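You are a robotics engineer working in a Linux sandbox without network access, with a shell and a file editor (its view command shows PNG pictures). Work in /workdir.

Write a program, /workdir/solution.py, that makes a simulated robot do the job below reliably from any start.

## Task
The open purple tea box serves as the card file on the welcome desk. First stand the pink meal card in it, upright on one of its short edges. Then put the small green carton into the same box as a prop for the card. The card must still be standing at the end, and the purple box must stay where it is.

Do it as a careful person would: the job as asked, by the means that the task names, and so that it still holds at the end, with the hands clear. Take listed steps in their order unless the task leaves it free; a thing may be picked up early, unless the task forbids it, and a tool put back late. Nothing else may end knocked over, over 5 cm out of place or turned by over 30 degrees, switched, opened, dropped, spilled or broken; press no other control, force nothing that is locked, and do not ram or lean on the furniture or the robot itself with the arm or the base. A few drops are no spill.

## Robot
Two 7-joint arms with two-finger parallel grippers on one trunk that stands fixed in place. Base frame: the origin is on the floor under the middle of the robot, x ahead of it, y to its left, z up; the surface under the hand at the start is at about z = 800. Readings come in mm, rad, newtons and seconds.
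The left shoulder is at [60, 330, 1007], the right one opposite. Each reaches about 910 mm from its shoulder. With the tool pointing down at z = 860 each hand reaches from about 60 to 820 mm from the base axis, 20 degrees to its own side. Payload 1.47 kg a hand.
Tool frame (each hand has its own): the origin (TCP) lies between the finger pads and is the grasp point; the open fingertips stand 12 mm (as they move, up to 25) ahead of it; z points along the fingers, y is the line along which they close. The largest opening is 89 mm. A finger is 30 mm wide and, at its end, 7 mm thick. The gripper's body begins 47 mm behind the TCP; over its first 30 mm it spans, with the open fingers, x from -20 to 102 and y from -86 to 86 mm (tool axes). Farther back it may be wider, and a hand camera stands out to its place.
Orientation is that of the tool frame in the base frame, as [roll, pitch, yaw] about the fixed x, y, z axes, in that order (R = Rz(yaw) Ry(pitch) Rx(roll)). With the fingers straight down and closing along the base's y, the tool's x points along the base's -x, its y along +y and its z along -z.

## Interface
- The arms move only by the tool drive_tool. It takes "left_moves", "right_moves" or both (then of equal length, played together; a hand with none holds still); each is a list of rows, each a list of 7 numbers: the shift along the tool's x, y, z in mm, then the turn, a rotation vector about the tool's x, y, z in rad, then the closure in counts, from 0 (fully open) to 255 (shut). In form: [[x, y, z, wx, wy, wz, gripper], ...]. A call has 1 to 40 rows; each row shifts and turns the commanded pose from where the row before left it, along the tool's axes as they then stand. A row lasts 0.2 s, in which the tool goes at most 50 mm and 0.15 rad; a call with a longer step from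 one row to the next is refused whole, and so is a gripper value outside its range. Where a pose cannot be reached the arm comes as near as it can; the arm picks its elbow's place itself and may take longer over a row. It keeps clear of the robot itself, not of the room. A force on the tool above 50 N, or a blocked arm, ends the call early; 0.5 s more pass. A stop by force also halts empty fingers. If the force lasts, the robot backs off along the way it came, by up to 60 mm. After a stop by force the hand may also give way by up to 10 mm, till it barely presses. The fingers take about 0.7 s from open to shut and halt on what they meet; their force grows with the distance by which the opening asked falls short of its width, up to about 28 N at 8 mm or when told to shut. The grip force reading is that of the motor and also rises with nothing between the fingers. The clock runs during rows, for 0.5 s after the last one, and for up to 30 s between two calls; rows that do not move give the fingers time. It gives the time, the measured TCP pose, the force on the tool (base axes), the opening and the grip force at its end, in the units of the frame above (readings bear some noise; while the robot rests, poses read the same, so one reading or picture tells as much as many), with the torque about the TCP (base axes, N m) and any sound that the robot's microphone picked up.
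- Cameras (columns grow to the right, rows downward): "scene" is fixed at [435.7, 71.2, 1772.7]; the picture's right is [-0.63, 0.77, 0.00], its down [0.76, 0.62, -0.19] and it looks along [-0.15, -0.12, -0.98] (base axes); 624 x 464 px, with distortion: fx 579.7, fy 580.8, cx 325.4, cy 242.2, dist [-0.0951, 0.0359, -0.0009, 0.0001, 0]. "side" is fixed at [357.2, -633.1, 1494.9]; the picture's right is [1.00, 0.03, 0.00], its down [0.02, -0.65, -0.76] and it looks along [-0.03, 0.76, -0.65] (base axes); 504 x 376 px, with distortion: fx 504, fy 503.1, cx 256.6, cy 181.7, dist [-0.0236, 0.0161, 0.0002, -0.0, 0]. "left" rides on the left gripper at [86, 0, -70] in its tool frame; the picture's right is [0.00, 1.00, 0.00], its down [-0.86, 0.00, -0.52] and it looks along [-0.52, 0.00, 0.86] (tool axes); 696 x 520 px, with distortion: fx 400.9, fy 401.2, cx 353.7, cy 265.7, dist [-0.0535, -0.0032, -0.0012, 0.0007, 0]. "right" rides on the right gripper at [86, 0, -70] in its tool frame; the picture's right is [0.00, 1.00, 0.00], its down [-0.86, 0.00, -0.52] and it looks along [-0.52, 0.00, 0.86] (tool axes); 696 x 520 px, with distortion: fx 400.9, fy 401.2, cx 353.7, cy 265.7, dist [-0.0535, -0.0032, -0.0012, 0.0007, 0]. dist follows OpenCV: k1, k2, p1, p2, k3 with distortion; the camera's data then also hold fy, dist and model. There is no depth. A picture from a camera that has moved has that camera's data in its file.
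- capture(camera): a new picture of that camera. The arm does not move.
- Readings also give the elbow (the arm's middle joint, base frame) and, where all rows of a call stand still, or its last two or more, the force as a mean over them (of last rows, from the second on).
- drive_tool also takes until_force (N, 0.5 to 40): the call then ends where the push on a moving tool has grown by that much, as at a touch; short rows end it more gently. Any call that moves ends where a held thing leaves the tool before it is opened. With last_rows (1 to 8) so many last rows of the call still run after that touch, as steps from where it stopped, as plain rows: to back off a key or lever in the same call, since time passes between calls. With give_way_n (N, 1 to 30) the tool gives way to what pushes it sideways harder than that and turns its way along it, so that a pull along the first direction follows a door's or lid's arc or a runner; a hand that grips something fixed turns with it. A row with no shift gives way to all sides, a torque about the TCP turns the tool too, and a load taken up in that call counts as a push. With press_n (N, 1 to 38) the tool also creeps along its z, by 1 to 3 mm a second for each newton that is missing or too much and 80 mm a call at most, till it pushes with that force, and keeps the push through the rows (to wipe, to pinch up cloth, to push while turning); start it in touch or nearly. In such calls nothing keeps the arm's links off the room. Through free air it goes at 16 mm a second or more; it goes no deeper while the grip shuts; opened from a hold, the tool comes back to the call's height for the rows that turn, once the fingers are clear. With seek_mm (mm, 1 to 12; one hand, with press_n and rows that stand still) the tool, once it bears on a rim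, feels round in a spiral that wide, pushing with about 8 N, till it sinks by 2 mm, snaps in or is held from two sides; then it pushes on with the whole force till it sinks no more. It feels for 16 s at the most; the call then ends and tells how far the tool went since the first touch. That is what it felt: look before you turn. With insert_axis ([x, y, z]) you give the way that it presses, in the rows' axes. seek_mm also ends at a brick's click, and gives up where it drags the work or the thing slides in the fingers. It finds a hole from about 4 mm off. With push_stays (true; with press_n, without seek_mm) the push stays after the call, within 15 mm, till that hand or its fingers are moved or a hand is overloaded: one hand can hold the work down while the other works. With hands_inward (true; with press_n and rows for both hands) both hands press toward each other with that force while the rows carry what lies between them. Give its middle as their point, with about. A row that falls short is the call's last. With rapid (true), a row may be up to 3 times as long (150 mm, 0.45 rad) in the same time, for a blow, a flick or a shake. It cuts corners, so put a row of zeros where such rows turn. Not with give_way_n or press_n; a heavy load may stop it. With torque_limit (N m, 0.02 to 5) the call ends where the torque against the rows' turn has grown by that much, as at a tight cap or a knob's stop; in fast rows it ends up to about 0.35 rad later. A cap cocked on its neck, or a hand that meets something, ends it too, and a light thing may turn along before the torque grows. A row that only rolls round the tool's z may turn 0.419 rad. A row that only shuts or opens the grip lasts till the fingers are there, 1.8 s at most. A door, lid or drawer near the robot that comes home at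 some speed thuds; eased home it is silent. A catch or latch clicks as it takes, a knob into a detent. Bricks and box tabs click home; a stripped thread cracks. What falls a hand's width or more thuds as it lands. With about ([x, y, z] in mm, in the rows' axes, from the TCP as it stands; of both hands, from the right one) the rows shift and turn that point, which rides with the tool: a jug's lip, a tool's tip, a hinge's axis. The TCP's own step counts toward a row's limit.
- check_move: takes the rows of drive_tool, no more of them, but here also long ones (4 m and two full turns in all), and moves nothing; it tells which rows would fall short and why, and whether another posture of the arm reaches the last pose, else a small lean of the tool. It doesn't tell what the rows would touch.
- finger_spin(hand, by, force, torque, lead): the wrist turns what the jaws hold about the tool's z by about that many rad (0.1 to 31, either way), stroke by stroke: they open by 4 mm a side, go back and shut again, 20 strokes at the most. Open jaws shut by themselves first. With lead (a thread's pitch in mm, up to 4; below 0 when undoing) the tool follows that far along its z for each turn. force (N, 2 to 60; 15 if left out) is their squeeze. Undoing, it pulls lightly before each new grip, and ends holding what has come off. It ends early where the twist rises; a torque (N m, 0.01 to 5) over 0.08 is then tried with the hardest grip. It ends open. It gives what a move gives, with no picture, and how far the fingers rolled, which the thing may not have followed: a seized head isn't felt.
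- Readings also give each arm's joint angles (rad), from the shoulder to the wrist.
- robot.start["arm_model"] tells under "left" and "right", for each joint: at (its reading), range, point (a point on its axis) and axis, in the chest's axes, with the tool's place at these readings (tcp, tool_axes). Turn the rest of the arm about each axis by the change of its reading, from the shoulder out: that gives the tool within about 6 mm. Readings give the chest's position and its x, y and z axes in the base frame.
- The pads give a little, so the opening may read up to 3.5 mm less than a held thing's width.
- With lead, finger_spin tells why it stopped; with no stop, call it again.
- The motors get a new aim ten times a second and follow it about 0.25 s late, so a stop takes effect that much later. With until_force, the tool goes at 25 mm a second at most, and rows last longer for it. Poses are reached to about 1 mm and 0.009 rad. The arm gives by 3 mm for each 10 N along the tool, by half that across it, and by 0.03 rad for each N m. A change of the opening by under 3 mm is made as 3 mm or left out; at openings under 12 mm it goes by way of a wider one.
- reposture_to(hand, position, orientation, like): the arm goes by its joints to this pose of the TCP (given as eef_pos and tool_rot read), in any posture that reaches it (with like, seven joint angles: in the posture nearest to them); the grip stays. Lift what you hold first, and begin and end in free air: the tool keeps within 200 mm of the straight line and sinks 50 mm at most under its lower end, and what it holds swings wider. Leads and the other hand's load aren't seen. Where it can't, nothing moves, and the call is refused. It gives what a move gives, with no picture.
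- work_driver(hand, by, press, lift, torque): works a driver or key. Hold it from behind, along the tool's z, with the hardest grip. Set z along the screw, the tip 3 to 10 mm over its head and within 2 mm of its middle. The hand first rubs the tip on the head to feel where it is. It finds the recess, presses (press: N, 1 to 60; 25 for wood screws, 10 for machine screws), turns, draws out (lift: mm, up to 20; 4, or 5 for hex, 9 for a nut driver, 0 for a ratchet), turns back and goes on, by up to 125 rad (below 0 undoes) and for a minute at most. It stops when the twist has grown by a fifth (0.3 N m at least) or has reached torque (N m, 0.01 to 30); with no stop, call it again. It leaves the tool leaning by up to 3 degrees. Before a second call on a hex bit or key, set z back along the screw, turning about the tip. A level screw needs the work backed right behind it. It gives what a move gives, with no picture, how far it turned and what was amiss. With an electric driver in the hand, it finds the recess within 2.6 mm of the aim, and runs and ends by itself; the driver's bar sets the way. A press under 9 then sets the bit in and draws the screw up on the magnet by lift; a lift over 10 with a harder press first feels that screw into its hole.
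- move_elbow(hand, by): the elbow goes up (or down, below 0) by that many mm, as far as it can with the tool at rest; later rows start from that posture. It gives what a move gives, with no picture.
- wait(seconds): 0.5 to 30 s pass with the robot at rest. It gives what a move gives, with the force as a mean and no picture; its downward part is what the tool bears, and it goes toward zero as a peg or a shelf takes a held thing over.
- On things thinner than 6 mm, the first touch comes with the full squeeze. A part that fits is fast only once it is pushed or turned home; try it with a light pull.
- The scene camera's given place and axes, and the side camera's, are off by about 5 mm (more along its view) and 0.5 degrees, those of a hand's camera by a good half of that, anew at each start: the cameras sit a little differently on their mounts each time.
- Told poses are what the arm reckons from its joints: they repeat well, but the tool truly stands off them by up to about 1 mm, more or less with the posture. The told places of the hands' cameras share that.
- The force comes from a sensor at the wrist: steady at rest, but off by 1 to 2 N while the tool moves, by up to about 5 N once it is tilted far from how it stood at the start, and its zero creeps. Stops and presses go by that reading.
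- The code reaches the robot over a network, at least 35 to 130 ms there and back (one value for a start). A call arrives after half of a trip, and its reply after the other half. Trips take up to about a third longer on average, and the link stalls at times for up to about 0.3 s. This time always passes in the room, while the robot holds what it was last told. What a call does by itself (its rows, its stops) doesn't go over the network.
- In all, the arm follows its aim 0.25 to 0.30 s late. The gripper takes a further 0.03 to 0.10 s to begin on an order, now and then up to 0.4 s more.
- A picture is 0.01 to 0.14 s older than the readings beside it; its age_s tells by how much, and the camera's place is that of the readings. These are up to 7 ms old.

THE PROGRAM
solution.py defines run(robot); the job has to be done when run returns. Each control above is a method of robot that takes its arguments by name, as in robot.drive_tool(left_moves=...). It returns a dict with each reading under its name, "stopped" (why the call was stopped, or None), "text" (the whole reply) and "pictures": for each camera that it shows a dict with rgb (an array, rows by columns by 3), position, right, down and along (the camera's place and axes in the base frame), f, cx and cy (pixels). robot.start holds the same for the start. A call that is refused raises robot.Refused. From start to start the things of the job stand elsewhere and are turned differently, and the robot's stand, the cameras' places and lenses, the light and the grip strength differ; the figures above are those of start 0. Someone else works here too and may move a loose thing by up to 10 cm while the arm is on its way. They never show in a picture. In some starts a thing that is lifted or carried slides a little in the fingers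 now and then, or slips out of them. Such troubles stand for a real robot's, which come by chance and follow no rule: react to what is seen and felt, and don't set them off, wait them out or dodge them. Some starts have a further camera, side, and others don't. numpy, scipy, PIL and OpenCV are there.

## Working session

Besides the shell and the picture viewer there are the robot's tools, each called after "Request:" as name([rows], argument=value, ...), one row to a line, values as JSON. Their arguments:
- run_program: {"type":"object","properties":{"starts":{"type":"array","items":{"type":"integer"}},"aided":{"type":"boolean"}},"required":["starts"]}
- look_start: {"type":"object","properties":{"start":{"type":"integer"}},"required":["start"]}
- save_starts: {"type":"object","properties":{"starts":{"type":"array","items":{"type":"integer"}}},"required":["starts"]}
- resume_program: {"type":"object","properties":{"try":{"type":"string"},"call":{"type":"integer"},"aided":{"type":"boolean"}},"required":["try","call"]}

Start 0 reads:
clock: 0.0
left_eef_pos: [358.0, 159.2, 1161.0]
left_tool_rot: [-3.141, 0.0, -3.14]
left_ft_force: [0.0, 0.0, 0.0]
left_wrist_torque: [0.0, 0.0, 0.0]
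left_width: 88.8
left_grasp_force: 0.1
left_joint angles: [0.937, -0.426, -0.297, 1.873, -0.122, 1.677, -2.489]
left_elbow: [27.9, 400.1, 1295.2]
right_eef_pos: [356.5, -163.8, 1121.3]
right_tool_rot: [3.14, 0.002, -3.141]
right_ft_force: [0.0, 0.0, 0.0]
right_wrist_torque: [0.0, 0.0, 0.0]
right_width: 88.8
right_grasp_force: 0.0
right_joint angles: [1.082, -0.504, -0.408, 2.025, -0.192, 1.583, -2.424]
right_elbow: [32.2, -426.9, 1286.9]
chest position: [0.0, 0.0, 1007.0]
chest axes: [[1.0, 0.0004, 0.0], [-0.0004, 1.0, 0.0], [0.0, 0.0, 1.0]]
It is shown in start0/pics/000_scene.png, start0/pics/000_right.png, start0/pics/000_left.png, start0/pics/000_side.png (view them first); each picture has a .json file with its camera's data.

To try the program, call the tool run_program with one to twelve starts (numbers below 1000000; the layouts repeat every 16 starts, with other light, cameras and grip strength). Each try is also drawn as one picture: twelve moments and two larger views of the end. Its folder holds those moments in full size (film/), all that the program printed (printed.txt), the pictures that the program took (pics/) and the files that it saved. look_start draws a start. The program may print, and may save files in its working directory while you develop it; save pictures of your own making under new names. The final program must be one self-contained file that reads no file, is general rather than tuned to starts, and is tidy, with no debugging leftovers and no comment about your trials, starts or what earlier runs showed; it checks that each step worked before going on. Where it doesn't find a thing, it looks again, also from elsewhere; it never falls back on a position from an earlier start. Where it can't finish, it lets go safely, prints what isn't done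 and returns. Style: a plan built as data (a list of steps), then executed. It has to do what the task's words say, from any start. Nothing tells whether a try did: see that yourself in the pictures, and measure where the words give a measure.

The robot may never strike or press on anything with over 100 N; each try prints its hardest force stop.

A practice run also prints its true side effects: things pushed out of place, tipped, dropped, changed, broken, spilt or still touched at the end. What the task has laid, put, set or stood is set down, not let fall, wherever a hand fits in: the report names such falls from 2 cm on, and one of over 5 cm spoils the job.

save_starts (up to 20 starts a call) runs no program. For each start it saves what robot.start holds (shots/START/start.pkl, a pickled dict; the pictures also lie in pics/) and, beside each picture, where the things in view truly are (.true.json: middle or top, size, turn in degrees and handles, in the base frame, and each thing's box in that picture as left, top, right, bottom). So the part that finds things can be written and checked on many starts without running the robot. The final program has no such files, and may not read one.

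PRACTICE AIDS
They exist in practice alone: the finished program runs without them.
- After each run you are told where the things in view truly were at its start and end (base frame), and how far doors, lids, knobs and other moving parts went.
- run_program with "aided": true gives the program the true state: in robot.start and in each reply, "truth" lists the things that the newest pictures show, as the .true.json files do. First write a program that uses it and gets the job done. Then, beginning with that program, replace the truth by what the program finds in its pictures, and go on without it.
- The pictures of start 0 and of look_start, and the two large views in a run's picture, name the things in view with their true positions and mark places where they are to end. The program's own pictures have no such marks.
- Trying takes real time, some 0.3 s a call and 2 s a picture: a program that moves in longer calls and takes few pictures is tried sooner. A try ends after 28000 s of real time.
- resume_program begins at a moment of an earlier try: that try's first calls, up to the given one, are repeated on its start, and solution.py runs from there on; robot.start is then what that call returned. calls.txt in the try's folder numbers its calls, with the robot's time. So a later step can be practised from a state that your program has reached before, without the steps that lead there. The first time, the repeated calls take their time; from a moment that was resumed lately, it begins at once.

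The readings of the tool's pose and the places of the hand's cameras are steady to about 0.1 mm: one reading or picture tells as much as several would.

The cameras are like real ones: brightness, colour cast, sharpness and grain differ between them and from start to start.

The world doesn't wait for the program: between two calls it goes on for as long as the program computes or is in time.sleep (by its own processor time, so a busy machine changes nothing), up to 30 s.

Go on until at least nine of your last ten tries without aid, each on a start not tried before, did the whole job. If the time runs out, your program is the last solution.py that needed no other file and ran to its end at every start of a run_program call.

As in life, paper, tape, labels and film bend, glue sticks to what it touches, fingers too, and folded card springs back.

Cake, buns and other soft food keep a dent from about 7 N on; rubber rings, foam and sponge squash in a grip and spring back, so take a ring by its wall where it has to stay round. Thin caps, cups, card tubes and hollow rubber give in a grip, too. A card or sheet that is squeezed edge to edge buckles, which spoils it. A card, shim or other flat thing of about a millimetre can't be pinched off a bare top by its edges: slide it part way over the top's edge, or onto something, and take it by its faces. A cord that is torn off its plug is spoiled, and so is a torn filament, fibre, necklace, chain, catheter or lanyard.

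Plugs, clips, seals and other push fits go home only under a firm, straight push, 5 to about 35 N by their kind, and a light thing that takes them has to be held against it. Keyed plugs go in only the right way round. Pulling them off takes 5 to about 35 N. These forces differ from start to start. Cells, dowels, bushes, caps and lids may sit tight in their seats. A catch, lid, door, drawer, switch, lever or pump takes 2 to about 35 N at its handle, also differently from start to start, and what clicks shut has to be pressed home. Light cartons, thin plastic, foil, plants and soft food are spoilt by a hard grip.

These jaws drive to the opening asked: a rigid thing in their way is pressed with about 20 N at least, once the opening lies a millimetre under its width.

```bash
cd /workdir; ls -laR . | head -50; cat start0/pics/*.json; nproc; python3 -V; pip list 2>/dev/null
```

```text
.:
total 16
drwxr-xr-x  4 agent agent 4096 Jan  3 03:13 .
drwxr-xr-x 22 root  root  4096 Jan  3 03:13 ..
drwxr-xr-x  2 agent agent 4096 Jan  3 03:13 pics
drwxr-xr-x  3 agent agent 4096 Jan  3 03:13 start0

./pics:
total 8
drwxr-xr-x 2 agent agent 4096 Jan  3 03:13 .
drwxr-xr-x 4 agent agent 4096 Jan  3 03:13 ..

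./start0:
total 12
drwxr-xr-x 3 agent agent 4096 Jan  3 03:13 .
drwxr-xr-x 4 agent agent 4096 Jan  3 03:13 ..
drwxr-xr-x 2 agent agent 4096 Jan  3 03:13 pics

./start0/pics:
total 1484
drwxr-xr-x 2 agent agent   4096 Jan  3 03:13 .
drwxr-xr-x 3 agent agent   4096 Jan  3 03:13 ..
-rw-r--r-- 1 agent agent    273 Jan  1  1970 000_left.json
-rw-r--r-- 1 agent agent 427453 Jan  1  1970 000_left.png
-rw-r--r-- 1 agent agent    274 Jan  1  1970 000_right.json
-rw-r--r-- 1 agent agent 382057 Jan  1  1970 000_right.png
-rw-r--r-- 1 agent agent    274 Jan  1  1970 000_scene.json
-rw-r--r-- 1 agent agent 378989 Jan  1  1970 000_scene.png
-rw-r--r-- 1 agent agent    272 Jan  1  1970 000_side.json
-rw-r--r-- 1 agent agent 297007 Jan  1  1970 000_side.png
{"position": [271.4, 158.6, 1230.6], "right": [-0.0012, 1.0, 0.0001], "down": [0.8565, 0.0009, 0.5162], "along": [0.5162, 0.0007, -0.8565], "f": 400.9, "cx": 353.7, "cy": 265.7, "fy": 401.2, "dist": [-0.0535, -0.0032, -0.0012, 0.0007, 0], "model": "radial", "age_s": 0.087}{"position": [271.5, -164.9, 1190.4], "right": [-0.0012, 1.0, 0.0018], "down": [0.8556, 0.0001, 0.5177], "along": [0.5177, 0.0021, -0.8555], "f": 400.9, "cx": 353.7, "cy": 265.7, "fy": 401.2, "dist": [-0.0535, -0.0032, -0.0012, 0.0007, 0], "model": "radial", "age_s": 0.088}{"position": [435.7, 71.2, 1772.7], "right": [-0.6341, 0.7732, 0.0], "down": [0.7595, 0.6228, -0.1878], "along": [-0.1452, -0.1191, -0.9822], "f": 579.7, "cx": 325.4, "cy": 242.2, "fy": 580.8, "dist": [-0.0951, 0.0359, -0.0009, 0.0001, 0], "model": "radial", "age_s": 0.072}{"position": [357.2, -633.1, 1494.9], "right": [0.9994, 0.0349, 0.0], "down": [0.0226, -0.6477, -0.7615], "along": [-0.0266, 0.7611, -0.6481], "f": 504.0, "cx": 256.6, "cy": 181.7, "fy": 503.1, "dist": [-0.0236, 0.0161, 0.0002,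 -0.0, 0], "model": "radial", "age_s": 0.082}2
Python 3.13.15
```

View /workdir/start0/pics/000_scene.png

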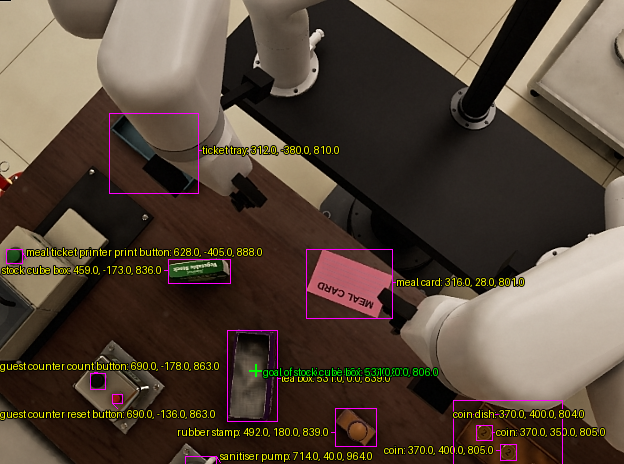

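View /workdir/start0/pics/000_right.png

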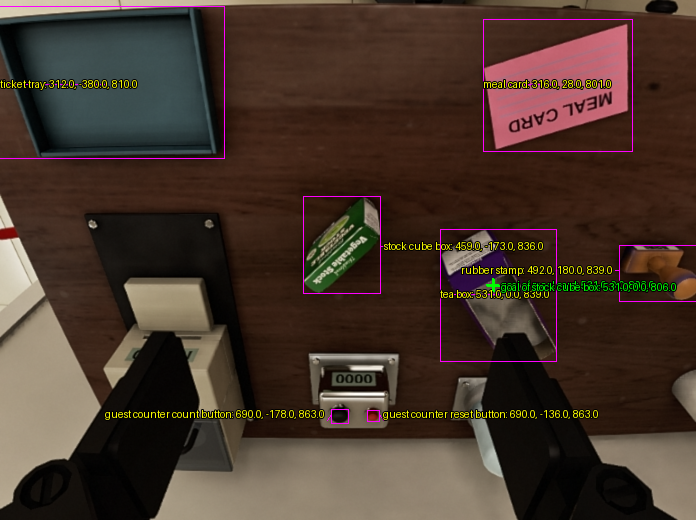

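View /workdir/start0/pics/000_left.png

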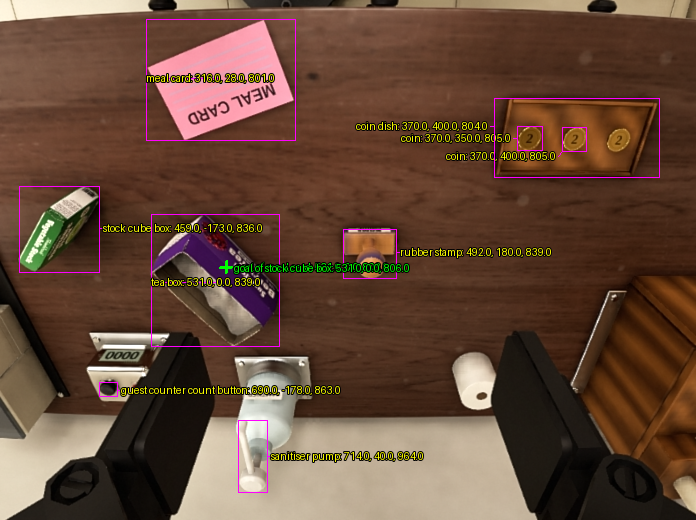

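View /workdir/start0/pics/000_side.png

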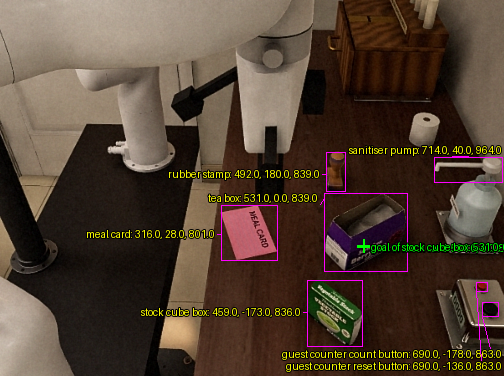

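Request:
save_starts(starts=[0,1,2,3,4,5,6,7,8,9,10,11,12,13,14,15])

```text
shots/0: start.pkl, pics/000_scene.true.json, pics/000_right.true.json, pics/000_left.true.json, pics/000_side.true.json
shots/1: start.pkl, pics/000_scene.true.json, pics/000_right.true.json, pics/000_left.true.json, pics/000_side.true.json
shots/2: start.pkl, pics/000_scene.true.json, pics/000_right.true.json, pics/000_left.true.json, pics/000_side.true.json
shots/3: start.pkl, pics/000_scene.true.json, pics/000_right.true.json, pics/000_left.true.json, pics/000_side.true.json
shots/4: start.pkl, pics/000_scene.true.json, pics/000_right.true.json, pics/000_left.true.json, pics/000_side.true.json
shots/5: start.pkl, pics/000_scene.true.json, pics/000_right.true.json, pics/000_left.true.json, pics/000_side.true.json
shots/6: start.pkl, pics/000_scene.true.json, pics/000_right.true.json, pics/000_left.true.json, pics/000_side.true.json
shots/7: start.pkl, pics/000_scene.true.json, pics/000_right.true.json, pics/000_left.true.json, pics/000_side.true.json
shots/8: start.pkl, pics/000_scene.true.json, pics/000_right.true.json, pics/000_left.true.json, pics/000_side.true.json
shots/9: start.pkl, pics/000_scene.true.json, pics/000_right.true.json, pics/000_left.true.json, pics/000_side.true.json
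shots/10: start.pkl, pics/000_scene.true.json, pics/000_right.true.json, pics/000_left.true.json, pics/000_side.true.json
shots/11: start.pkl, pics/000_scene.true.json, pics/000_right.true.json, pics/000_left.true.json, pics/000_side.true.json
shots/12: start.pkl, pics/000_scene.true.json, pics/000_right.true.json, pics/000_left.true.json, pics/000_side.true.json
shots/13: start.pkl, pics/000_scene.true.json, pics/000_right.true.json, pics/000_left.true.json, pics/000_side.true.json
shots/14: start.pkl, pics/000_scene.true.json, pics/000_right.true.json, pics/000_left.true.json, pics/000_side.true.json
shots/15: start.pkl, pics/000_scene.true.json, pics/000_right.true.json, pics/000_left.true.json, pics/000_side.true.json
```

```bash
cd /workdir; ls shots/0 shots/0/pics; cat shots/0/pics/000_scene.true.json; echo; python3 -c "
import pickle,pprint
d=pickle.load(open('shots/0/start.pkl','rb'))
for k,v in d.items():
    if k=='pictures':
        for c,p in v.items(): print(c,{a:(b if a!='rgb' else b.shape) for a,b in p.items()})
    else: print(k); pprint.pprint(v,width=200)
"
```

```text
shots/0:
pics
start.pkl

shots/0/pics:
000_left.json
000_left.png
000_left.true.json
000_right.json
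000_right.png
000_right.true.json
000_scene.json
000_scene.png
000_scene.true.json
000_side.json
000_side.png
000_side.true.json
{"time_s": 0.0, "things": [{"name": "meal card", "centre": [316.0, 28.0, 801.0], "size": [127.0, 76.0, 2.0], "yaw": -72.0, "tilt": 0, "foot_top_z": [800.0, 802.0], "box": [306, 249, 392, 318]}, {"name": "tea box", "top": [531.0, 0.0, 803.0], "size": [130.0, 56.0], "yaw": 35.0}, {"name": "stock cube box", "centre": [459.0, -173.0, 836.0], "size": [88.0, 24.0, 72.0], "yaw": -44.0, "tilt": 0, "foot_top_z": [800.0, 872.0], "box": [168, 259, 230, 283]}, {"name": "tea box", "centre": [531.0, 0.0, 839.0], "size": [140.0, 66.0, 78.0], "yaw": 35.0, "tilt": 0, "foot_top_z": [800.0, 878.0], "box": [227, 330, 277, 421]}, {"name": "rubber stamp", "centre": [492.0, 180.0, 839.0], "size": [62.0, 32.0, 78.0], "yaw": -90.0, "tilt": 0, "foot_top_z": [800.0, 878.0], "handles": [[492.0, 180.0, 861.0]], "box": [335, 408, 376, 446]}, {"name": "ticket tray", "centre": [312.0, -380.0, 810.0], "size": [180.0, 120.0, 20.0], "yaw": -90.0, "tilt": 0, "foot_top_z": [800.0, 820.0], "box": [109, 113, 198, 193]}, {"name": "coin", "centre": [370.0, 350.0, 805.0], "size": [24.0, 24.0, 2.0], "yaw": 90.0, "tilt": 0, "foot_top_z": [804.0, 806.0], "box": [476, 425, 492, 440]}, {"name": "guest counter count button", "centre": [690.0, -178.0, 863.0], "handles": [[690.0, -178.0, 868.0]], "moves": "slides", "axis": [0.0, 0.0, -1.0], "now": -0.0, "shut_open": [0.0, 4.0], "box": [90, 373, 105, 389]}, {"name": "guest counter reset button", "centre": [690.0, -136.0, 863.0], "handles": [[690.0, -136.0, 868.0]], "moves": "slides", "axis": [0.0, 0.0, -1.0], "now": -0.0, "shut_open": [0.0, 4.0], "box": [112, 394, 122, 403]}, {"name": "sanitiser pump", "centre": [714.0, 40.0, 964.0], "handles":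 [[730.0, 40.0, 975.0]], "moves": "slides", "axis": [0.0, 0.0, -1.0], "now": -0.0, "shut_open": [0.0, 13.0], "box": [185, 456, 216, 489]}, {"name": "coin", "centre": [370.0, 400.0, 805.0], "size": [24.0, 24.0, 2.0], "yaw": 90.0, "tilt": 0, "foot_top_z": [804.0, 806.0], "box": [500, 444, 516, 460]}, {"name": "coin dish", "centre": [370.0, 400.0, 804.0], "size": [160.0, 80.0, 8.0], "yaw": -90.0, "tilt": 0, "foot_top_z": [800.0, 808.0], "box": [453, 400, 562, 488]}, {"name": "meal ticket printer print button", "centre": [628.0, -405.0, 888.0], "handles": [[628.0, -405.0, 893.0]], "moves": "slides", "axis": [0.0, 0.0, -1.0], "now": -0.0, "shut_open": [0.0, 4.0], "box": [6, 249, 22, 263]}]}
stopped
None
text
('clock: 0.0\n'
 'left_eef_pos: [358.0, 159.2, 1161.0]\n'
 'left_tool_rot: [-3.141, 0.0, -3.14]\n'
 'left_ft_force: [0.0, 0.0, 0.0]\n'
 'left_wrist_torque: [0.0, 0.0, 0.0]\n'
 'left_width: 88.8\n'
 'left_grasp_force: 0.1\n'
 'left_joint angles: [0.937, -0.426, -0.297, 1.873, -0.122, 1.677, -2.489]\n'
 'left_elbow: [27.9, 400.1, 1295.2]\n'
 'right_eef_pos: [356.5, -163.8, 1121.3]\n'
 'right_tool_rot: [3.14, 0.002, -3.141]\n'
 'right_ft_force: [0.0, 0.0, 0.0]\n'
 'right_wrist_torque: [0.0, 0.0, 0.0]\n'
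 'right_width: 88.8\n'
 'right_grasp_force: 0.0\n'
 'right_joint angles: [1.082, -0.504, -0.408, 2.025, -0.192, 1.583, -2.424]\n'
 'right_elbow: [32.2, -426.9, 1286.9]\n'
 'chest position: [0.0, 0.0, 1007.0]\n'
 'chest axes: [[1.0, 0.0004, 0.0], [-0.0004, 1.0, 0.0], [0.0, 0.0, 1.0]]')
clock
0.0
left_eef_pos
[358.0, 159.2, 1161.0]
left_tool_rot
[-3.141, 0.0, -3.14]
left_ft_force
[0.0, 0.0, 0.0]
left_wrist_torque
[0.0, 0.0, 0.0]
left_width
88.8
left_grasp_force
0.1
left_joint angles
[0.937, -0.426, -0.297, 1.873, -0.122, 1.677, -2.489]
left_elbow
[27.9, 400.1, 1295.2]
right_eef_pos
[356.5, -163.8, 1121.3]
right_tool_rot
[3.14, 0.002, -3.141]
right_ft_force
[0.0, 0.0, 0.0]
right_wrist_torque
[0.0, 0.0, 0.0]
right_width
88.8
right_grasp_force
0.0
right_joint angles
[1.082, -0.504, -0.408, 2.025, -0.192, 1.583, -2.424]
right_elbow
[32.2, -426.9, 1286.9]
chest position
[0.0, 0.0, 1007.0]
chest axes
[[1.0, 0.0004, 0.0], [-0.0004, 1.0, 0.0], [0.0, 0.0, 1.0]]
scene {'position': array([ 435.7,   71.2, 1772.7]), 'right': array([-0.6341,  0.7732,  0.    ]), 'down': array([ 0.7595,  0.6228, -0.1878]), 'along': array([-0.1452, -0.1191, -0.9822]), 'f': 579.7, 'cx': 325.4, 'cy': 242.2, 'fy': 580.8, 'dist': array([-0.0951,  0.0359, -0.0009,  0.0001,  0.    ]), 'model': 'radial', 'age_s': 0.072, 'rgb': (464, 624, 3)}
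right {'position': array([ 271.5, -164.9, 1190.4]), 'right': array([-0.0012,  1.    ,  0.0018]), 'down': array([8.556e-01, 1.000e-04, 5.177e-01]), 'along': array([ 0.5177,  0.0021, -0.8555]), 'f': 400.9, 'cx': 353.7, 'cy': 265.7, 'fy': 401.2, 'dist': array([-0.0535, -0.0032, -0.0012,  0.0007,  0.    ]), 'model': 'radial', 'age_s': 0.088, 'rgb': (520, 696, 3)}
left {'position': array([ 271.4,  158.6, 1230.6]), 'right': array([-1.2e-03,  1.0e+00,  1.0e-04]), 'down': array([0.8565, 0.0009, 0.5162]), 'along': array([ 5.162e-01,  7.000e-04, -8.565e-01]), 'f': 400.9, 'cx': 353.7, 'cy': 265.7, 'fy': 401.2, 'dist': array([-0.0535, -0.0032, -0.0012,  0.0007,  0.    ]), 'model': 'radial', 'age_s': 0.087, 'rgb': (520, 696, 3)}
side {'position': array([ 357.2, -633.1, 1494.9]), 'right': array([0.9994, 0.0349, 0.    ]), 'down': array([ 0.0226, -0.6477, -0.7615]), 'along': array([-0.0266,  0.7611, -0.6481]), 'f': 504.0, 'cx': 256.6, 'cy': 181.7, 'fy': 503.1, 'dist': array([-0.0236,  0.0161,  0.0002, -0.    ,  0.    ]), 'model': 'radial', 'age_s': 0.082, 'rgb': (376, 504, 3)}
arm_model
{'left': {'at': [0.93707, -0.42586, -0.29618, 1.87221, -0.12182, 1.67779, -2.48797],
          'axis': [[0.0, 0.0, -1.0], [0.8059, 0.5921, 0.0], [0.2446, -0.3329, -0.9107], [0.6134, 0.7806, -0.1206], [-0.7897, 0.6041, -0.1069], [0.6075, 0.7943, 0.0002], [-0.0001, -0.0001, 1.0]],
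          'point': [[60.0, 330.0, 0.0], [60.0, 330.0, 0.0], [-11.7, 427.5, 266.8], [27.8, 399.8, 287.6], [297.4, 205.3, 400.7], [297.4, 205.3, 400.7], [357.8, 159.2, 303.7]],
          'range': [[-3.05433, 3.05433], [-2.02458, 2.05949], [-3.05433, 3.05433], [-0.05236, 3.15905], [-3.05433, 3.05433], [-1.65806, 3.10669], [-3.05433, 3.05433]],
          'slides': [False, False, False, False, False, False, False],
          'tcp': [357.8, 159.2, 153.9],
          'tool_axes': [[-1.0, -0.0007, -0.0001], [-0.0007, 1.0, 0.0001], [0.0001, 0.0001, -1.0]]},
 'right': {'at': [1.08176, -0.50405, -0.40788, 2.02441, -0.19234, 1.58319, -2.42479],
           'axis': [[0.0, 0.0, 1.0], [-0.8828, 0.4698, 0.0], [-0.2269, -0.4264, 0.8756], [-0.6472, 0.7379, 0.1916], [0.7536, 0.6571, 0.0148], [-0.6572, 0.7537, 0.0005], [0.0015, 0.0019, -1.0]],
           'point': [[60.0, -330.0, 0.0], [60.0, -330.0, 0.0], [-6.5, -454.9, 256.5], [31.7, -427.5, 279.8], [298.7, -214.3, 361.0], [298.7, -214.3, 361.0], [356.2, -164.2, 264.1]],
           'range': [[-3.05433, 3.05433], [-2.02458, 2.05949], [-3.05433, 3.05433], [-0.05236, 3.15905], [-3.05433, 3.05433], [-1.65806, 3.10669], [-3.05433, 3.05433]],
           'slides': [False, False, False, False, False, False, False],
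           'tcp': [356.4, -163.9, 114.3],
           'tool_axes': [[-1.0, -0.0004, -0.0015], [-0.0004, 1.0, 0.0019], [0.0015, 0.0019, -1.0]]}}
```

```bash
cd /workdir; cat > truth.py <<'E'
import json,glob
def truth(s):
    T={}
    for f in sorted(glob.glob(f'shots/{s}/pics/*.true.json')):
        for t in json.load(open(f))['things']:
            k=t['name']+('_in' if 'top' in t else '')
            T.setdefault(k,t)
    return T
E
python3 -c "
from truth import *
import pickle
for s in range(16):
    T=truth(s); d=pickle.load(open(f'shots/{s}/start.pkl','rb'))
    print(s,list(d['pictures']),d['left_eef_pos'],d['right_eef_pos'],d['chest position'], d['chest axes'][0])
    for k in ['meal card','tea box','tea box_in','stock cube box','rubber stamp']:
        if k in T: print('   ',k,T[k].get('centre',T[k].get('top')),T[k]['size'],T[k]['yaw'],T[k].get('tilt'))
    print('     ',[(k,T[k].get('centre')) for k in T if k not in ['meal card','tea box','tea box_in','stock cube box','rubber stamp']])
"
python3 -c "
from PIL import Image
for cam in ['scene','left','right']:
  for g in range(2):
    ims=[Image.open(f'shots/{s}/pics/000_{cam}.png') for s in range(g*8,g*8+8)]
    W,H=520,390
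    M=Image.new('RGB',(W*4,H*2))
    for i,im in enumerate(ims): M.paste(im.resize((W,H)),(W*(i%4),H*(i//4)))
    M.save(f'/tmp/m_{cam}{g}.png')
"
```

```text
0 ['scene', 'right', 'left', 'side'] [358.0, 159.2, 1161.0] [356.5, -163.8, 1121.3] [0.0, 0.0, 1007.0] [1.0, 0.0004, 0.0]
    meal card [316.0, 28.0, 801.0] [127.0, 76.0, 2.0] -72.0 0
    tea box [531.0, 0.0, 839.0] [140.0, 66.0, 78.0] 35.0 0
    tea box_in [531.0, 0.0, 803.0] [130.0, 56.0] 35.0 None
    stock cube box [459.0, -173.0, 836.0] [88.0, 24.0, 72.0] -44.0 0
    rubber stamp [492.0, 180.0, 839.0] [62.0, 32.0, 78.0] -90.0 0
      [('ticket tray', [312.0, -380.0, 810.0]), ('coin', [370.0, 350.0, 805.0]), ('guest counter count button', [690.0, -178.0, 863.0]), ('guest counter reset button', [690.0, -136.0, 863.0]), ('sanitiser pump', [714.0, 40.0, 964.0]), ('coin dish', [370.0, 400.0, 804.0]), ('meal ticket printer print button', [628.0, -405.0, 888.0])]
1 ['scene', 'right', 'left', 'side'] [385.3, 256.0, 1119.5] [379.4, -96.0, 1147.1] [0.1, 0.0, 1007.1] [1.0, 0.0, 0.0]
    meal card [336.0, 91.0, 801.0] [127.0, 76.0, 2.0] -178.0 0
    tea box [595.0, 54.0, 839.0] [140.0, 66.0, 78.0] 179.0 0
    tea box_in [595.0, 54.0, 803.0] [130.0, 56.0] 179.0 None
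    stock cube box [385.0, -20.0, 836.0] [88.0, 24.0, 72.0] 110.0 0
    rubber stamp [530.0, 314.0, 839.0] [62.0, 32.0, 78.0] -90.0 0
      [('coin', [370.0, 350.0, 805.0]), ('coin dish', [370.0, 400.0, 804.0]), ('ticket tray', [350.0, -246.0, 810.0]), ('sanitiser pump', [714.0, 40.0, 964.0]), ('guest counter reset button', [690.0, -136.0, 863.0]), ('guest counter count button', [690.0, -178.0, 863.0]), ('ticket roll', [710.0, 340.0, 829.0])]
2 ['scene', 'right', 'left', 'side'] [338.2, 197.5, 1175.9] [372.3, -122.1, 1094.5] [-0.0, 0.0, 1006.9] [1.0, 0.0004, 0.0]
    meal card [404.0, 126.0, 801.0] [127.0, 76.0, 2.0] -83.0 0
    tea box [527.0, 102.0, 839.0] [140.0, 66.0, 78.0] -72.0 0
    tea box_in [527.0, 102.0, 803.0] [130.0, 56.0] -72.0 None
    stock cube box [458.0, -122.0, 836.0] [88.0, 24.0, 72.0] 18.0 0
    rubber stamp [530.0, 311.0, 839.0] [62.0, 32.0, 78.0] -90.0 0
      [('ticket tray', [350.0, -249.0, 810.0]), ('guest counter count button', [690.0, -128.0, 863.0]), ('guest counter reset button', [690.0, -86.0, 863.0]), ('meal ticket printer print button', [628.0, -355.0, 888.0]), ('sanitiser pump', [714.0, 90.0, 964.0]), ('coin', [370.0, 400.0, 805.0]), ('meal ticket printer lid', [716.0, -330.0, 892.0])]
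3 ['scene', 'right', 'left', 'side'] [370.0, 127.6, 1092.3] [363.2, -145.8, 1135.4] [-0.0, 0.1, 1007.1] [1.0, 0.0004, 0.0]
    meal card [376.0, 58.0, 801.0] [127.0, 76.0, 2.0] 26.0 0
    tea box [562.0, 28.0, 839.0] [140.0, 66.0, 78.0] -94.0 0
    tea box_in [562.0, 28.0, 803.0] [130.0, 56.0] -94.0 None
    stock cube box [494.0, -159.0, 836.0] [88.0, 24.0, 72.0] 36.0 0
    rubber stamp [580.0, 251.0, 839.0] [62.0, 32.0, 78.0] -90.0 0
      [('ticket tray', [400.0, -309.0, 810.0]), ('sanitiser pump', [764.0, 140.0, 964.0]), ('meal ticket printer print button', [678.0, -305.0, 888.0]), ('coin', [420.0, 450.0, 805.0])]
4 ['scene', 'right', 'left', 'side'] [403.1, 228.0, 1169.5] [368.7, -130.8, 1176.3] [-0.1, 0.1, 1007.0] [1.0, 0.0004, 0.0]
    meal card [392.0, 149.0, 801.0] [127.0, 76.0, 2.0] 118.0 0
    tea box [540.0, 130.0, 839.0] [140.0, 66.0, 78.0] 112.0 0
    tea box_in [540.0, 130.0, 803.0] [130.0, 56.0] 112.0 None
    stock cube box [521.0, -123.0, 836.0] [88.0, 24.0, 72.0] -23.0 0
    rubber stamp [580.0, 283.0, 839.0] [62.0, 32.0, 78.0] -90.0 0
      [('ticket tray', [400.0, -277.0, 810.0]), ('coin', [420.0, 400.0, 805.0]), ('coin dish', [420.0, 450.0, 804.0]), ('sanitiser pump', [764.0, 90.0, 964.0])]
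5 ['scene', 'right', 'left', 'side'] [323.1, 220.7, 1186.3] [384.6, -73.0, 1169.0] [0.1, 0.1, 1007.0] [1.0, 0.0004, 0.0]
    meal card [380.0, 171.0, 801.0] [127.0, 76.0, 2.0] 7.0 0
    tea box [574.0, 107.0, 839.0] [140.0, 66.0, 78.0] 70.0 0
    tea box_in [574.0, 107.0, 803.0] [130.0, 56.0] 70.0 None
    stock cube box [439.0, -19.0, 836.0] [88.0, 24.0, 72.0] -80.0 0
    rubber stamp [530.0, 360.0, 839.0] [62.0, 32.0, 78.0] -90.0 0
      [('ticket tray', [350.0, -200.0, 810.0]), ('sanitiser pump', [714.0, 90.0, 964.0]), ('coin', [370.0, 400.0, 805.0]), ('guest counter reset button', [690.0, -86.0, 863.0]), ('guest counter count button', [690.0, -128.0, 863.0]), ('coin dish', [370.0, 450.0, 804.0])]
6 ['scene', 'right', 'left', 'side'] [334.4, 204.2, 1171.5] [388.1, -49.9, 1195.8] [-0.0, 0.0, 1006.9] [1.0, 0.0004, 0.0]
    meal card [392.0, 227.0, 801.0] [127.0, 76.0, 2.0] 174.0 0
    tea box [526.0, 120.0, 839.0] [140.0, 66.0, 78.0] -98.0 0
    tea box_in [526.0, 120.0, 803.0] [130.0, 56.0] -98.0 None
    stock cube box [446.0, -45.0, 836.0] [88.0, 24.0, 72.0] -83.0 0
    rubber stamp [580.0, 241.0, 839.0] [62.0, 32.0, 78.0] -90.0 0
      [('coin', [420.0, 450.0, 805.0])]
7 ['scene', 'right', 'left', 'side'] [411.3, 212.3, 1160.3] [363.0, -146.8, 1157.1] [-0.1, 0.1, 1007.1] [1.0, 0.0004, 0.0]
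    meal card [293.0, 99.0, 801.0] [127.0, 76.0, 2.0] -86.0 0
    tea box [525.0, 68.0, 839.0] [140.0, 66.0, 78.0] 127.0 0
    tea box_in [525.0, 68.0, 803.0] [130.0, 56.0] 127.0 None
    stock cube box [437.0, -53.0, 836.0] [88.0, 24.0, 72.0] -21.0 0
    rubber stamp [530.0, 211.0, 839.0] [62.0, 32.0, 78.0] -90.0 0
      [('coin', [370.0, 300.0, 805.0]), ('coin dish', [370.0, 350.0, 804.0]), ('ticket tray', [350.0, -349.0, 810.0]), ('sanitiser pump', [714.0, -10.0, 964.0]), ('guest counter reset button', [690.0, -186.0, 863.0]), ('guest counter count button', [690.0, -228.0, 863.0])]
8 ['scene', 'right', 'left', 'side'] [367.9, 133.5, 1156.3] [360.6, -152.9, 1122.6] [0.1, 0.0, 1006.9] [1.0, 0.0004, 0.0]
    meal card [287.0, 40.0, 801.0] [127.0, 76.0, 2.0] 98.0 0
    tea box [429.0, 12.0, 839.0] [140.0, 66.0, 78.0] -22.0 0
    tea box_in [429.0, 12.0, 803.0] [130.0, 56.0] -22.0 None
    stock cube box [319.0, -116.0, 836.0] [88.0, 24.0, 72.0] 33.0 0
    rubber stamp [530.0, 277.0, 839.0] [62.0, 32.0, 78.0] -90.0 0
      [('ticket tray', [350.0, -283.0, 810.0]), ('sanitiser pump', [714.0, 90.0, 964.0]), ('guest counter count button', [690.0, -128.0, 863.0]), ('guest counter reset button', [690.0, -86.0, 863.0]), ('coin', [370.0, 400.0, 805.0])]
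9 ['scene', 'right', 'left', 'side'] [358.4, 157.8, 1172.8] [336.6, -199.8, 1193.0] [-0.1, -0.1, 1006.9] [1.0, 0.0, 0.0]
    meal card [294.0, 116.0, 801.0] [127.0, 76.0, 2.0] 101.0 0
    tea box [576.0, -28.0, 839.0] [140.0, 66.0, 78.0] 112.0 0
    tea box_in [576.0, -28.0, 803.0] [130.0, 56.0] 112.0 None
    stock cube box [387.0, -142.0, 836.0] [88.0, 24.0, 72.0] -173.0 0
    rubber stamp [530.0, 160.0, 839.0] [62.0, 32.0, 78.0] -90.0 0
      [('sanitiser pump', [714.0, 90.0, 964.0]), ('ticket tray', [350.0, -400.0, 810.0]), ('coin', [370.0, 400.0, 805.0]), ('meal ticket printer print button', [628.0, -355.0, 888.0])]
10 ['scene', 'right', 'left', 'side'] [380.5, 91.7, 1151.7] [322.9, -222.2, 1150.4] [0.1, 0.0, 1007.0] [1.0, 0.0004, 0.0]
    meal card [353.0, -3.0, 801.0] [127.0, 76.0, 2.0] -134.0 0
    tea box [533.0, -140.0, 839.0] [140.0, 66.0, 78.0] -82.0 0
    stock cube box [441.0, -191.0, 836.0] [88.0, 24.0, 72.0] -75.0 0
    rubber stamp [580.0, 97.0, 839.0] [62.0, 32.0, 78.0] -90.0 0
      [('ticket tray', [400.0, -463.0, 810.0]), ('sanitiser pump', [764.0, 40.0, 964.0]), ('coin', [420.0, 350.0, 805.0])]
11 ['scene', 'right', 'left', 'side'] [404.2, 226.2, 1115.4] [368.2, -133.2, 1172.8] [0.1, -0.1, 1006.9] [1.0, 0.0004, 0.0]
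    meal card [370.0, 223.0, 801.0] [127.0, 76.0, 2.0] -152.0 0
    tea box [606.0, 31.0, 839.0] [140.0, 66.0, 78.0] -104.0 0
    tea box_in [606.0, 31.0, 803.0] [130.0, 56.0] -104.0 None
    stock cube box [493.0, -21.0, 836.0] [88.0, 24.0, 72.0] 71.0 0
    rubber stamp [580.0, 295.0, 839.0] [62.0, 32.0, 78.0] -90.0 0
      [('coin', [420.0, 400.0, 805.0]), ('coin dish', [420.0, 450.0, 804.0]), ('ticket tray', [400.0, -265.0, 810.0]), ('sanitiser pump', [764.0, 90.0, 964.0])]
12 ['scene', 'right', 'left', 'side'] [374.2, 113.2, 1167.7] [334.5, -203.8, 1137.0] [0.0, -0.0, 1006.9] [1.0, 0.0004, 0.0]
    meal card [455.0, 135.0, 801.0] [127.0, 76.0, 2.0] -64.0 0
    tea box [567.0, -85.0, 839.0] [140.0, 66.0, 78.0] -104.0 0
    tea box_in [567.0, -85.0, 803.0] [130.0, 56.0] -104.0 None
    stock cube box [519.0, -241.0, 836.0] [88.0, 24.0, 72.0] 141.0 0
    rubber stamp [580.0, 147.0, 839.0] [62.0, 32.0, 78.0] -90.0 0
      [('ticket tray', [400.0, -413.0, 810.0]), ('coin', [420.0, 350.0, 805.0]), ('sanitiser pump', [764.0, 40.0, 964.0])]
13 ['scene', 'right', 'left', 'side'] [319.4, 227.2, 1164.5] [378.8, -98.7, 1123.3] [0.1, -0.2, 1007.1] [1.0, 0.0, 0.0]
    meal card [374.0, 254.0, 801.0] [127.0, 76.0, 2.0] 85.0 0
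    tea box [569.0, 114.0, 839.0] [140.0, 66.0, 78.0] -178.0 0
    tea box_in [569.0, 114.0, 803.0] [130.0, 56.0] -178.0 None
    stock cube box [487.0, -5.0, 836.0] [88.0, 24.0, 72.0] -123.0 0
    rubber stamp [530.0, 325.0, 839.0] [62.0, 32.0, 78.0] -90.0 0
      [('ticket tray', [350.0, -235.0, 810.0]), ('coin', [370.0, 400.0, 805.0]), ('guest counter reset button', [690.0, -86.0, 863.0]), ('guest counter count button', [690.0, -128.0, 863.0]), ('sanitiser pump', [714.0, 90.0, 964.0]), ('coin dish', [370.0, 450.0, 804.0]), ('meal ticket printer print button', [628.0, -355.0, 888.0])]
14 ['scene', 'right', 'left', 'side'] [370.5, 127.1, 1112.3] [335.0, -202.7, 1192.2] [-0.0, 0.1, 1007.1] [1.0, 0.0, 0.0]
    meal card [402.0, 138.0, 801.0] [127.0, 76.0, 2.0] -51.0 0
    tea box [556.0, -48.0, 839.0] [140.0, 66.0, 78.0] 63.0 0
    tea box_in [556.0, -48.0, 803.0] [130.0, 56.0] 63.0 None
    stock cube box [417.0, -201.0, 836.0] [88.0, 24.0, 72.0] -66.0 0
    rubber stamp [530.0, 193.0, 839.0] [62.0, 32.0, 78.0] -90.0 0
      [('sanitiser pump', [714.0, 90.0, 964.0]), ('coin', [370.0, 400.0, 805.0]), ('ticket tray', [350.0, -367.0, 810.0]), ('sanitiser bottle', [730.0, 90.0, 869.0]), ('coin dish', [370.0, 450.0, 804.0]), ('meal ticket printer print button', [628.0, -355.0, 888.0])]
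15 ['scene', 'right', 'left', 'side'] [372.3, 121.5, 1102.8] [368.6, -279.2, 1096.0] [0.0, 0.0, 1007.1] [1.0, 0.0004, 0.0]
    meal card [330.0, -22.0, 801.0] [127.0, 76.0, 2.0] 40.0 0
    tea box [578.0, -70.0, 839.0] [140.0, 66.0, 78.0] -75.0 0
    tea box_in [578.0, -70.0, 803.0] [130.0, 56.0] -75.0 None
    stock cube box [366.0, -145.0, 836.0] [88.0, 24.0, 72.0] 107.0 0
    rubber stamp [530.0, 134.0, 839.0] [62.0, 32.0, 78.0] -90.0 0
      [('ticket tray', [350.0, -426.0, 810.0]), ('meal ticket printer print button', [628.0, -355.0, 888.0]), ('sanitiser pump', [714.0, 90.0, 964.0]), ('meal ticket printer lid', [716.0, -330.0, 892.0]), ('coin', [370.0, 400.0, 805.0]), ('guest counter count button', [690.0, -128.0, 863.0]), ('sanitiser bottle', [730.0, 90.0, 869.0]), ('guest counter reset button', [690.0, -86.0, 863.0]), ('coin dish', [370.0, 450.0, 804.0])]
```

View /tmp/m_scene0.png

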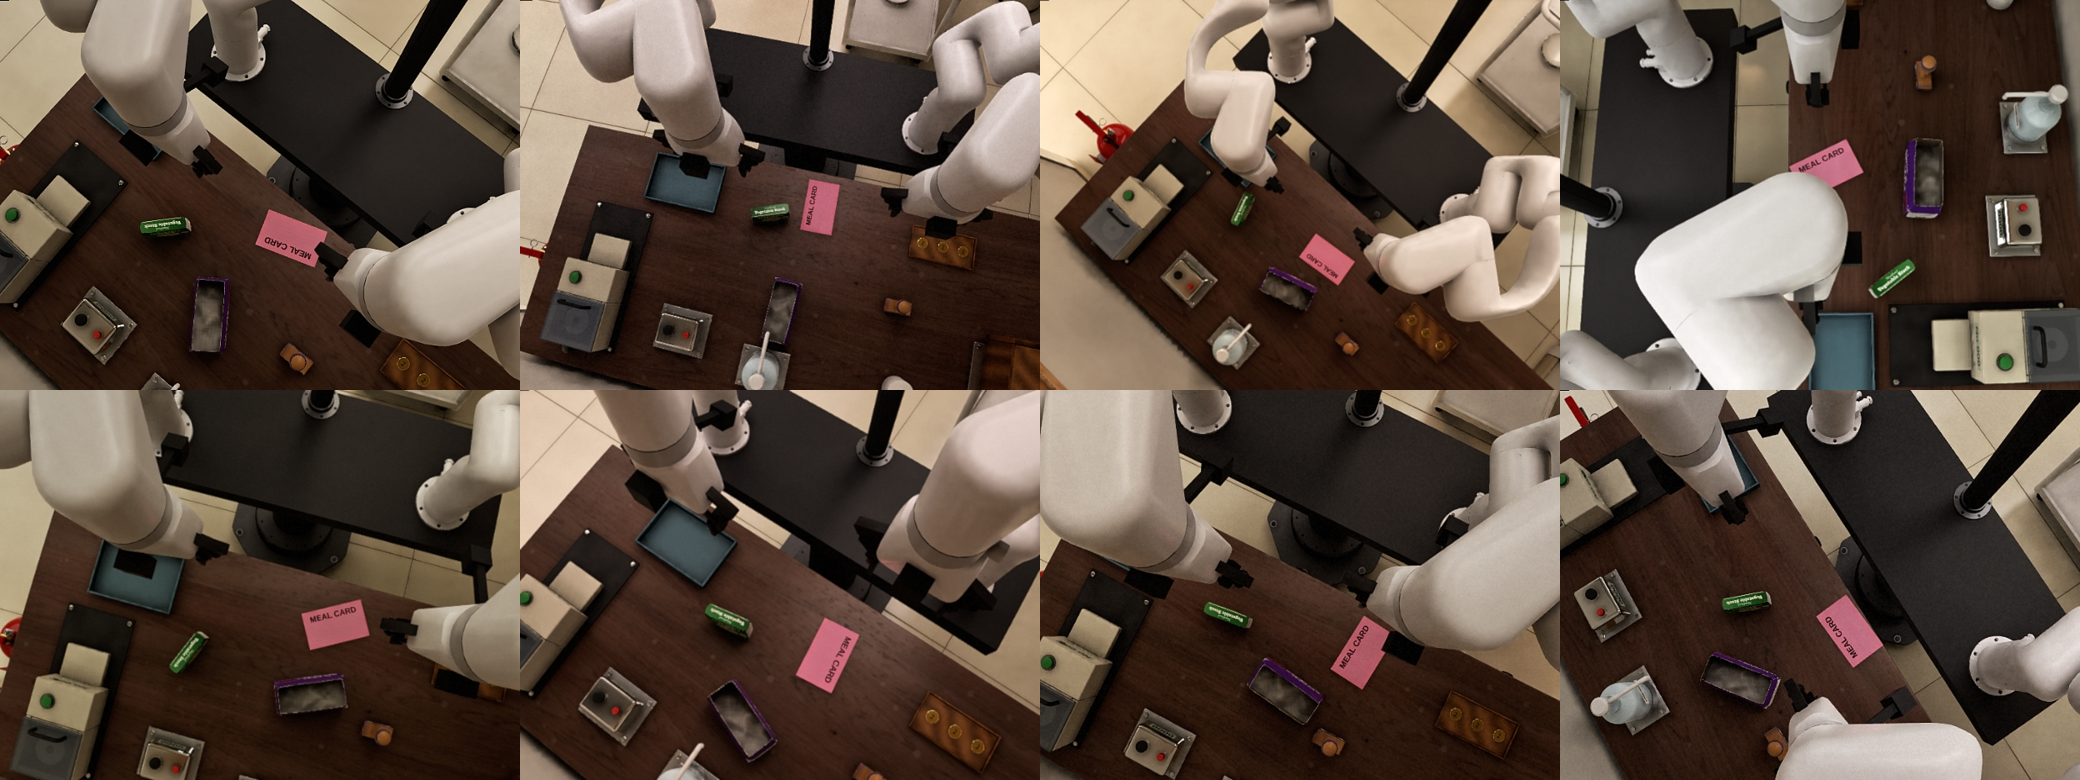

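View /tmp/m_left0.png

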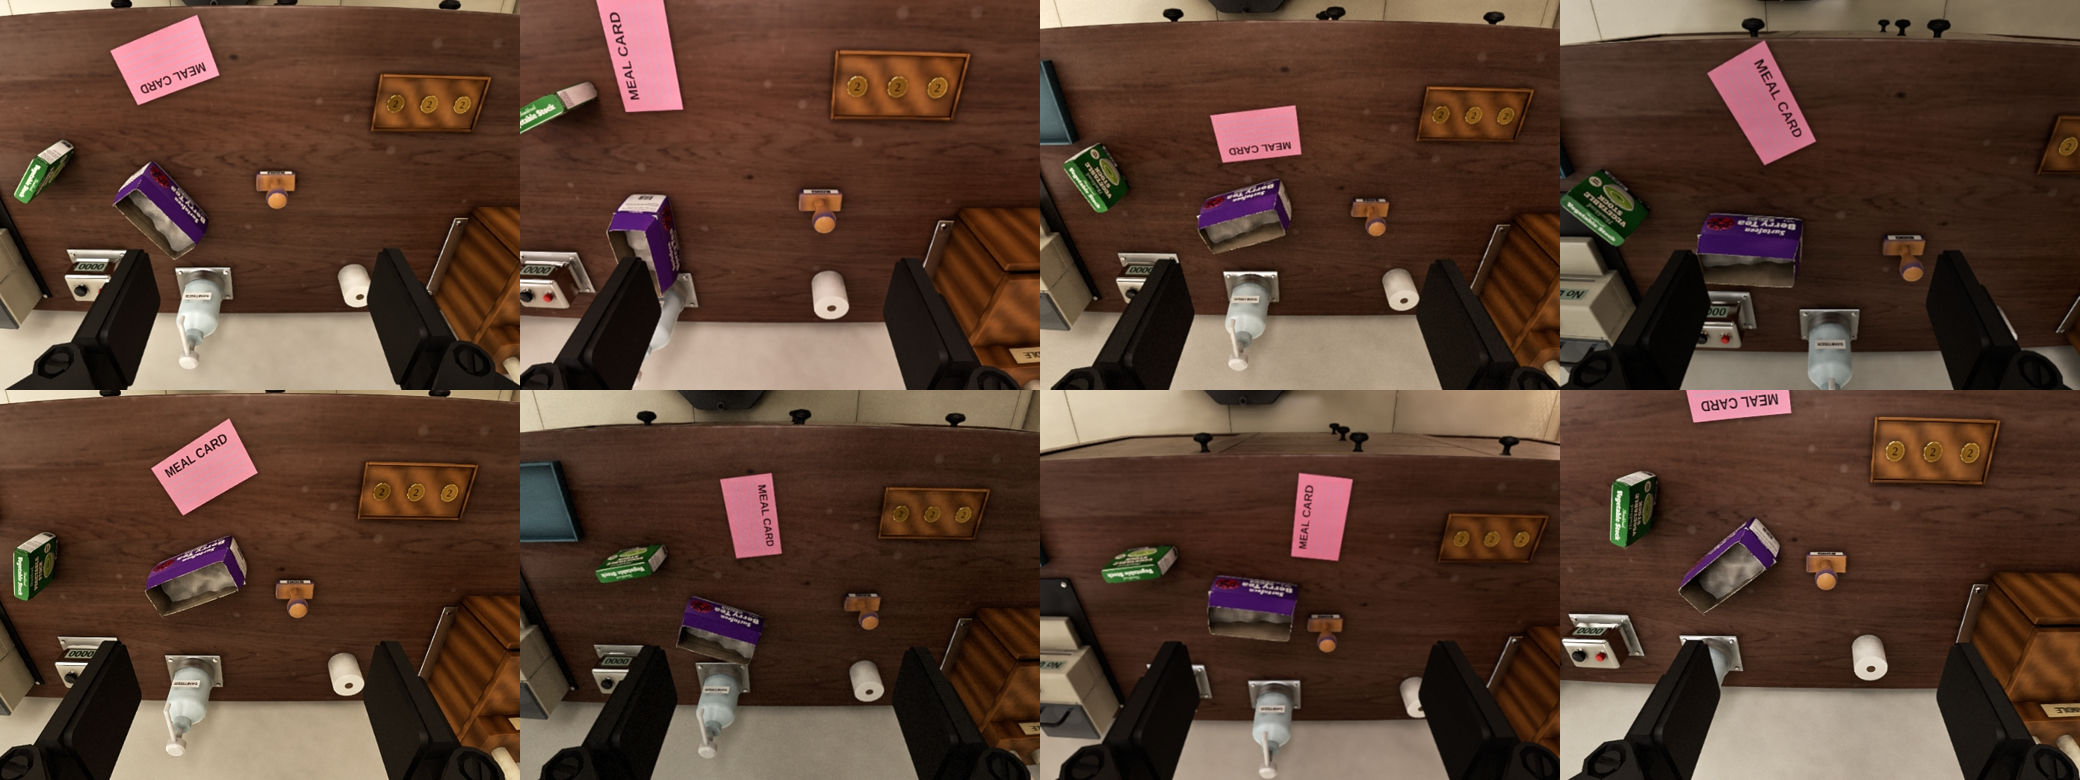

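```bash
cd /workdir; python3 -c "
from PIL import Image
ims=[Image.open(f'shots/{s}/pics/000_side.png') for s in range(0,16,2)]
W,H=504,376
M=Image.new('RGB',(W*4,H*2))
for i,im in enumerate(ims): M.paste(im.resize((W,H)),(W*(i%4),H*(i//4)))
M.save(f'/tmp/m_side.png')
import json
M=Image.new('RGB',(1600,800))
i=0
for s,cam in [(0,'left'),(0,'scene'),(4,'left'),(7,'left'),(8,'left'),(8,'right'),(3,'scene'),(8,'side')]:
    T=json.load(open(f'shots/{s}/pics/000_{cam}.true.json'))['things']
    b=[t for t in T if t['name']=='tea box' and 'box' in t][0]['box']
    cx,cy=(b[0]+b[2])/2,(b[1]+b[3])/2; r=max(b[2]-b[0],b[3]-b[1])/2+10
    M.paste(Image.open(f'shots/{s}/pics/000_{cam}.png').crop((int(cx-r),int(cy-r),int(cx+r),int(cy+r))).resize((400,400),Image.BICUBIC),(400*(i%4),400*(i//4))); i+=1
M.save('/tmp/z.png')
"
```

```text
(no output)
```

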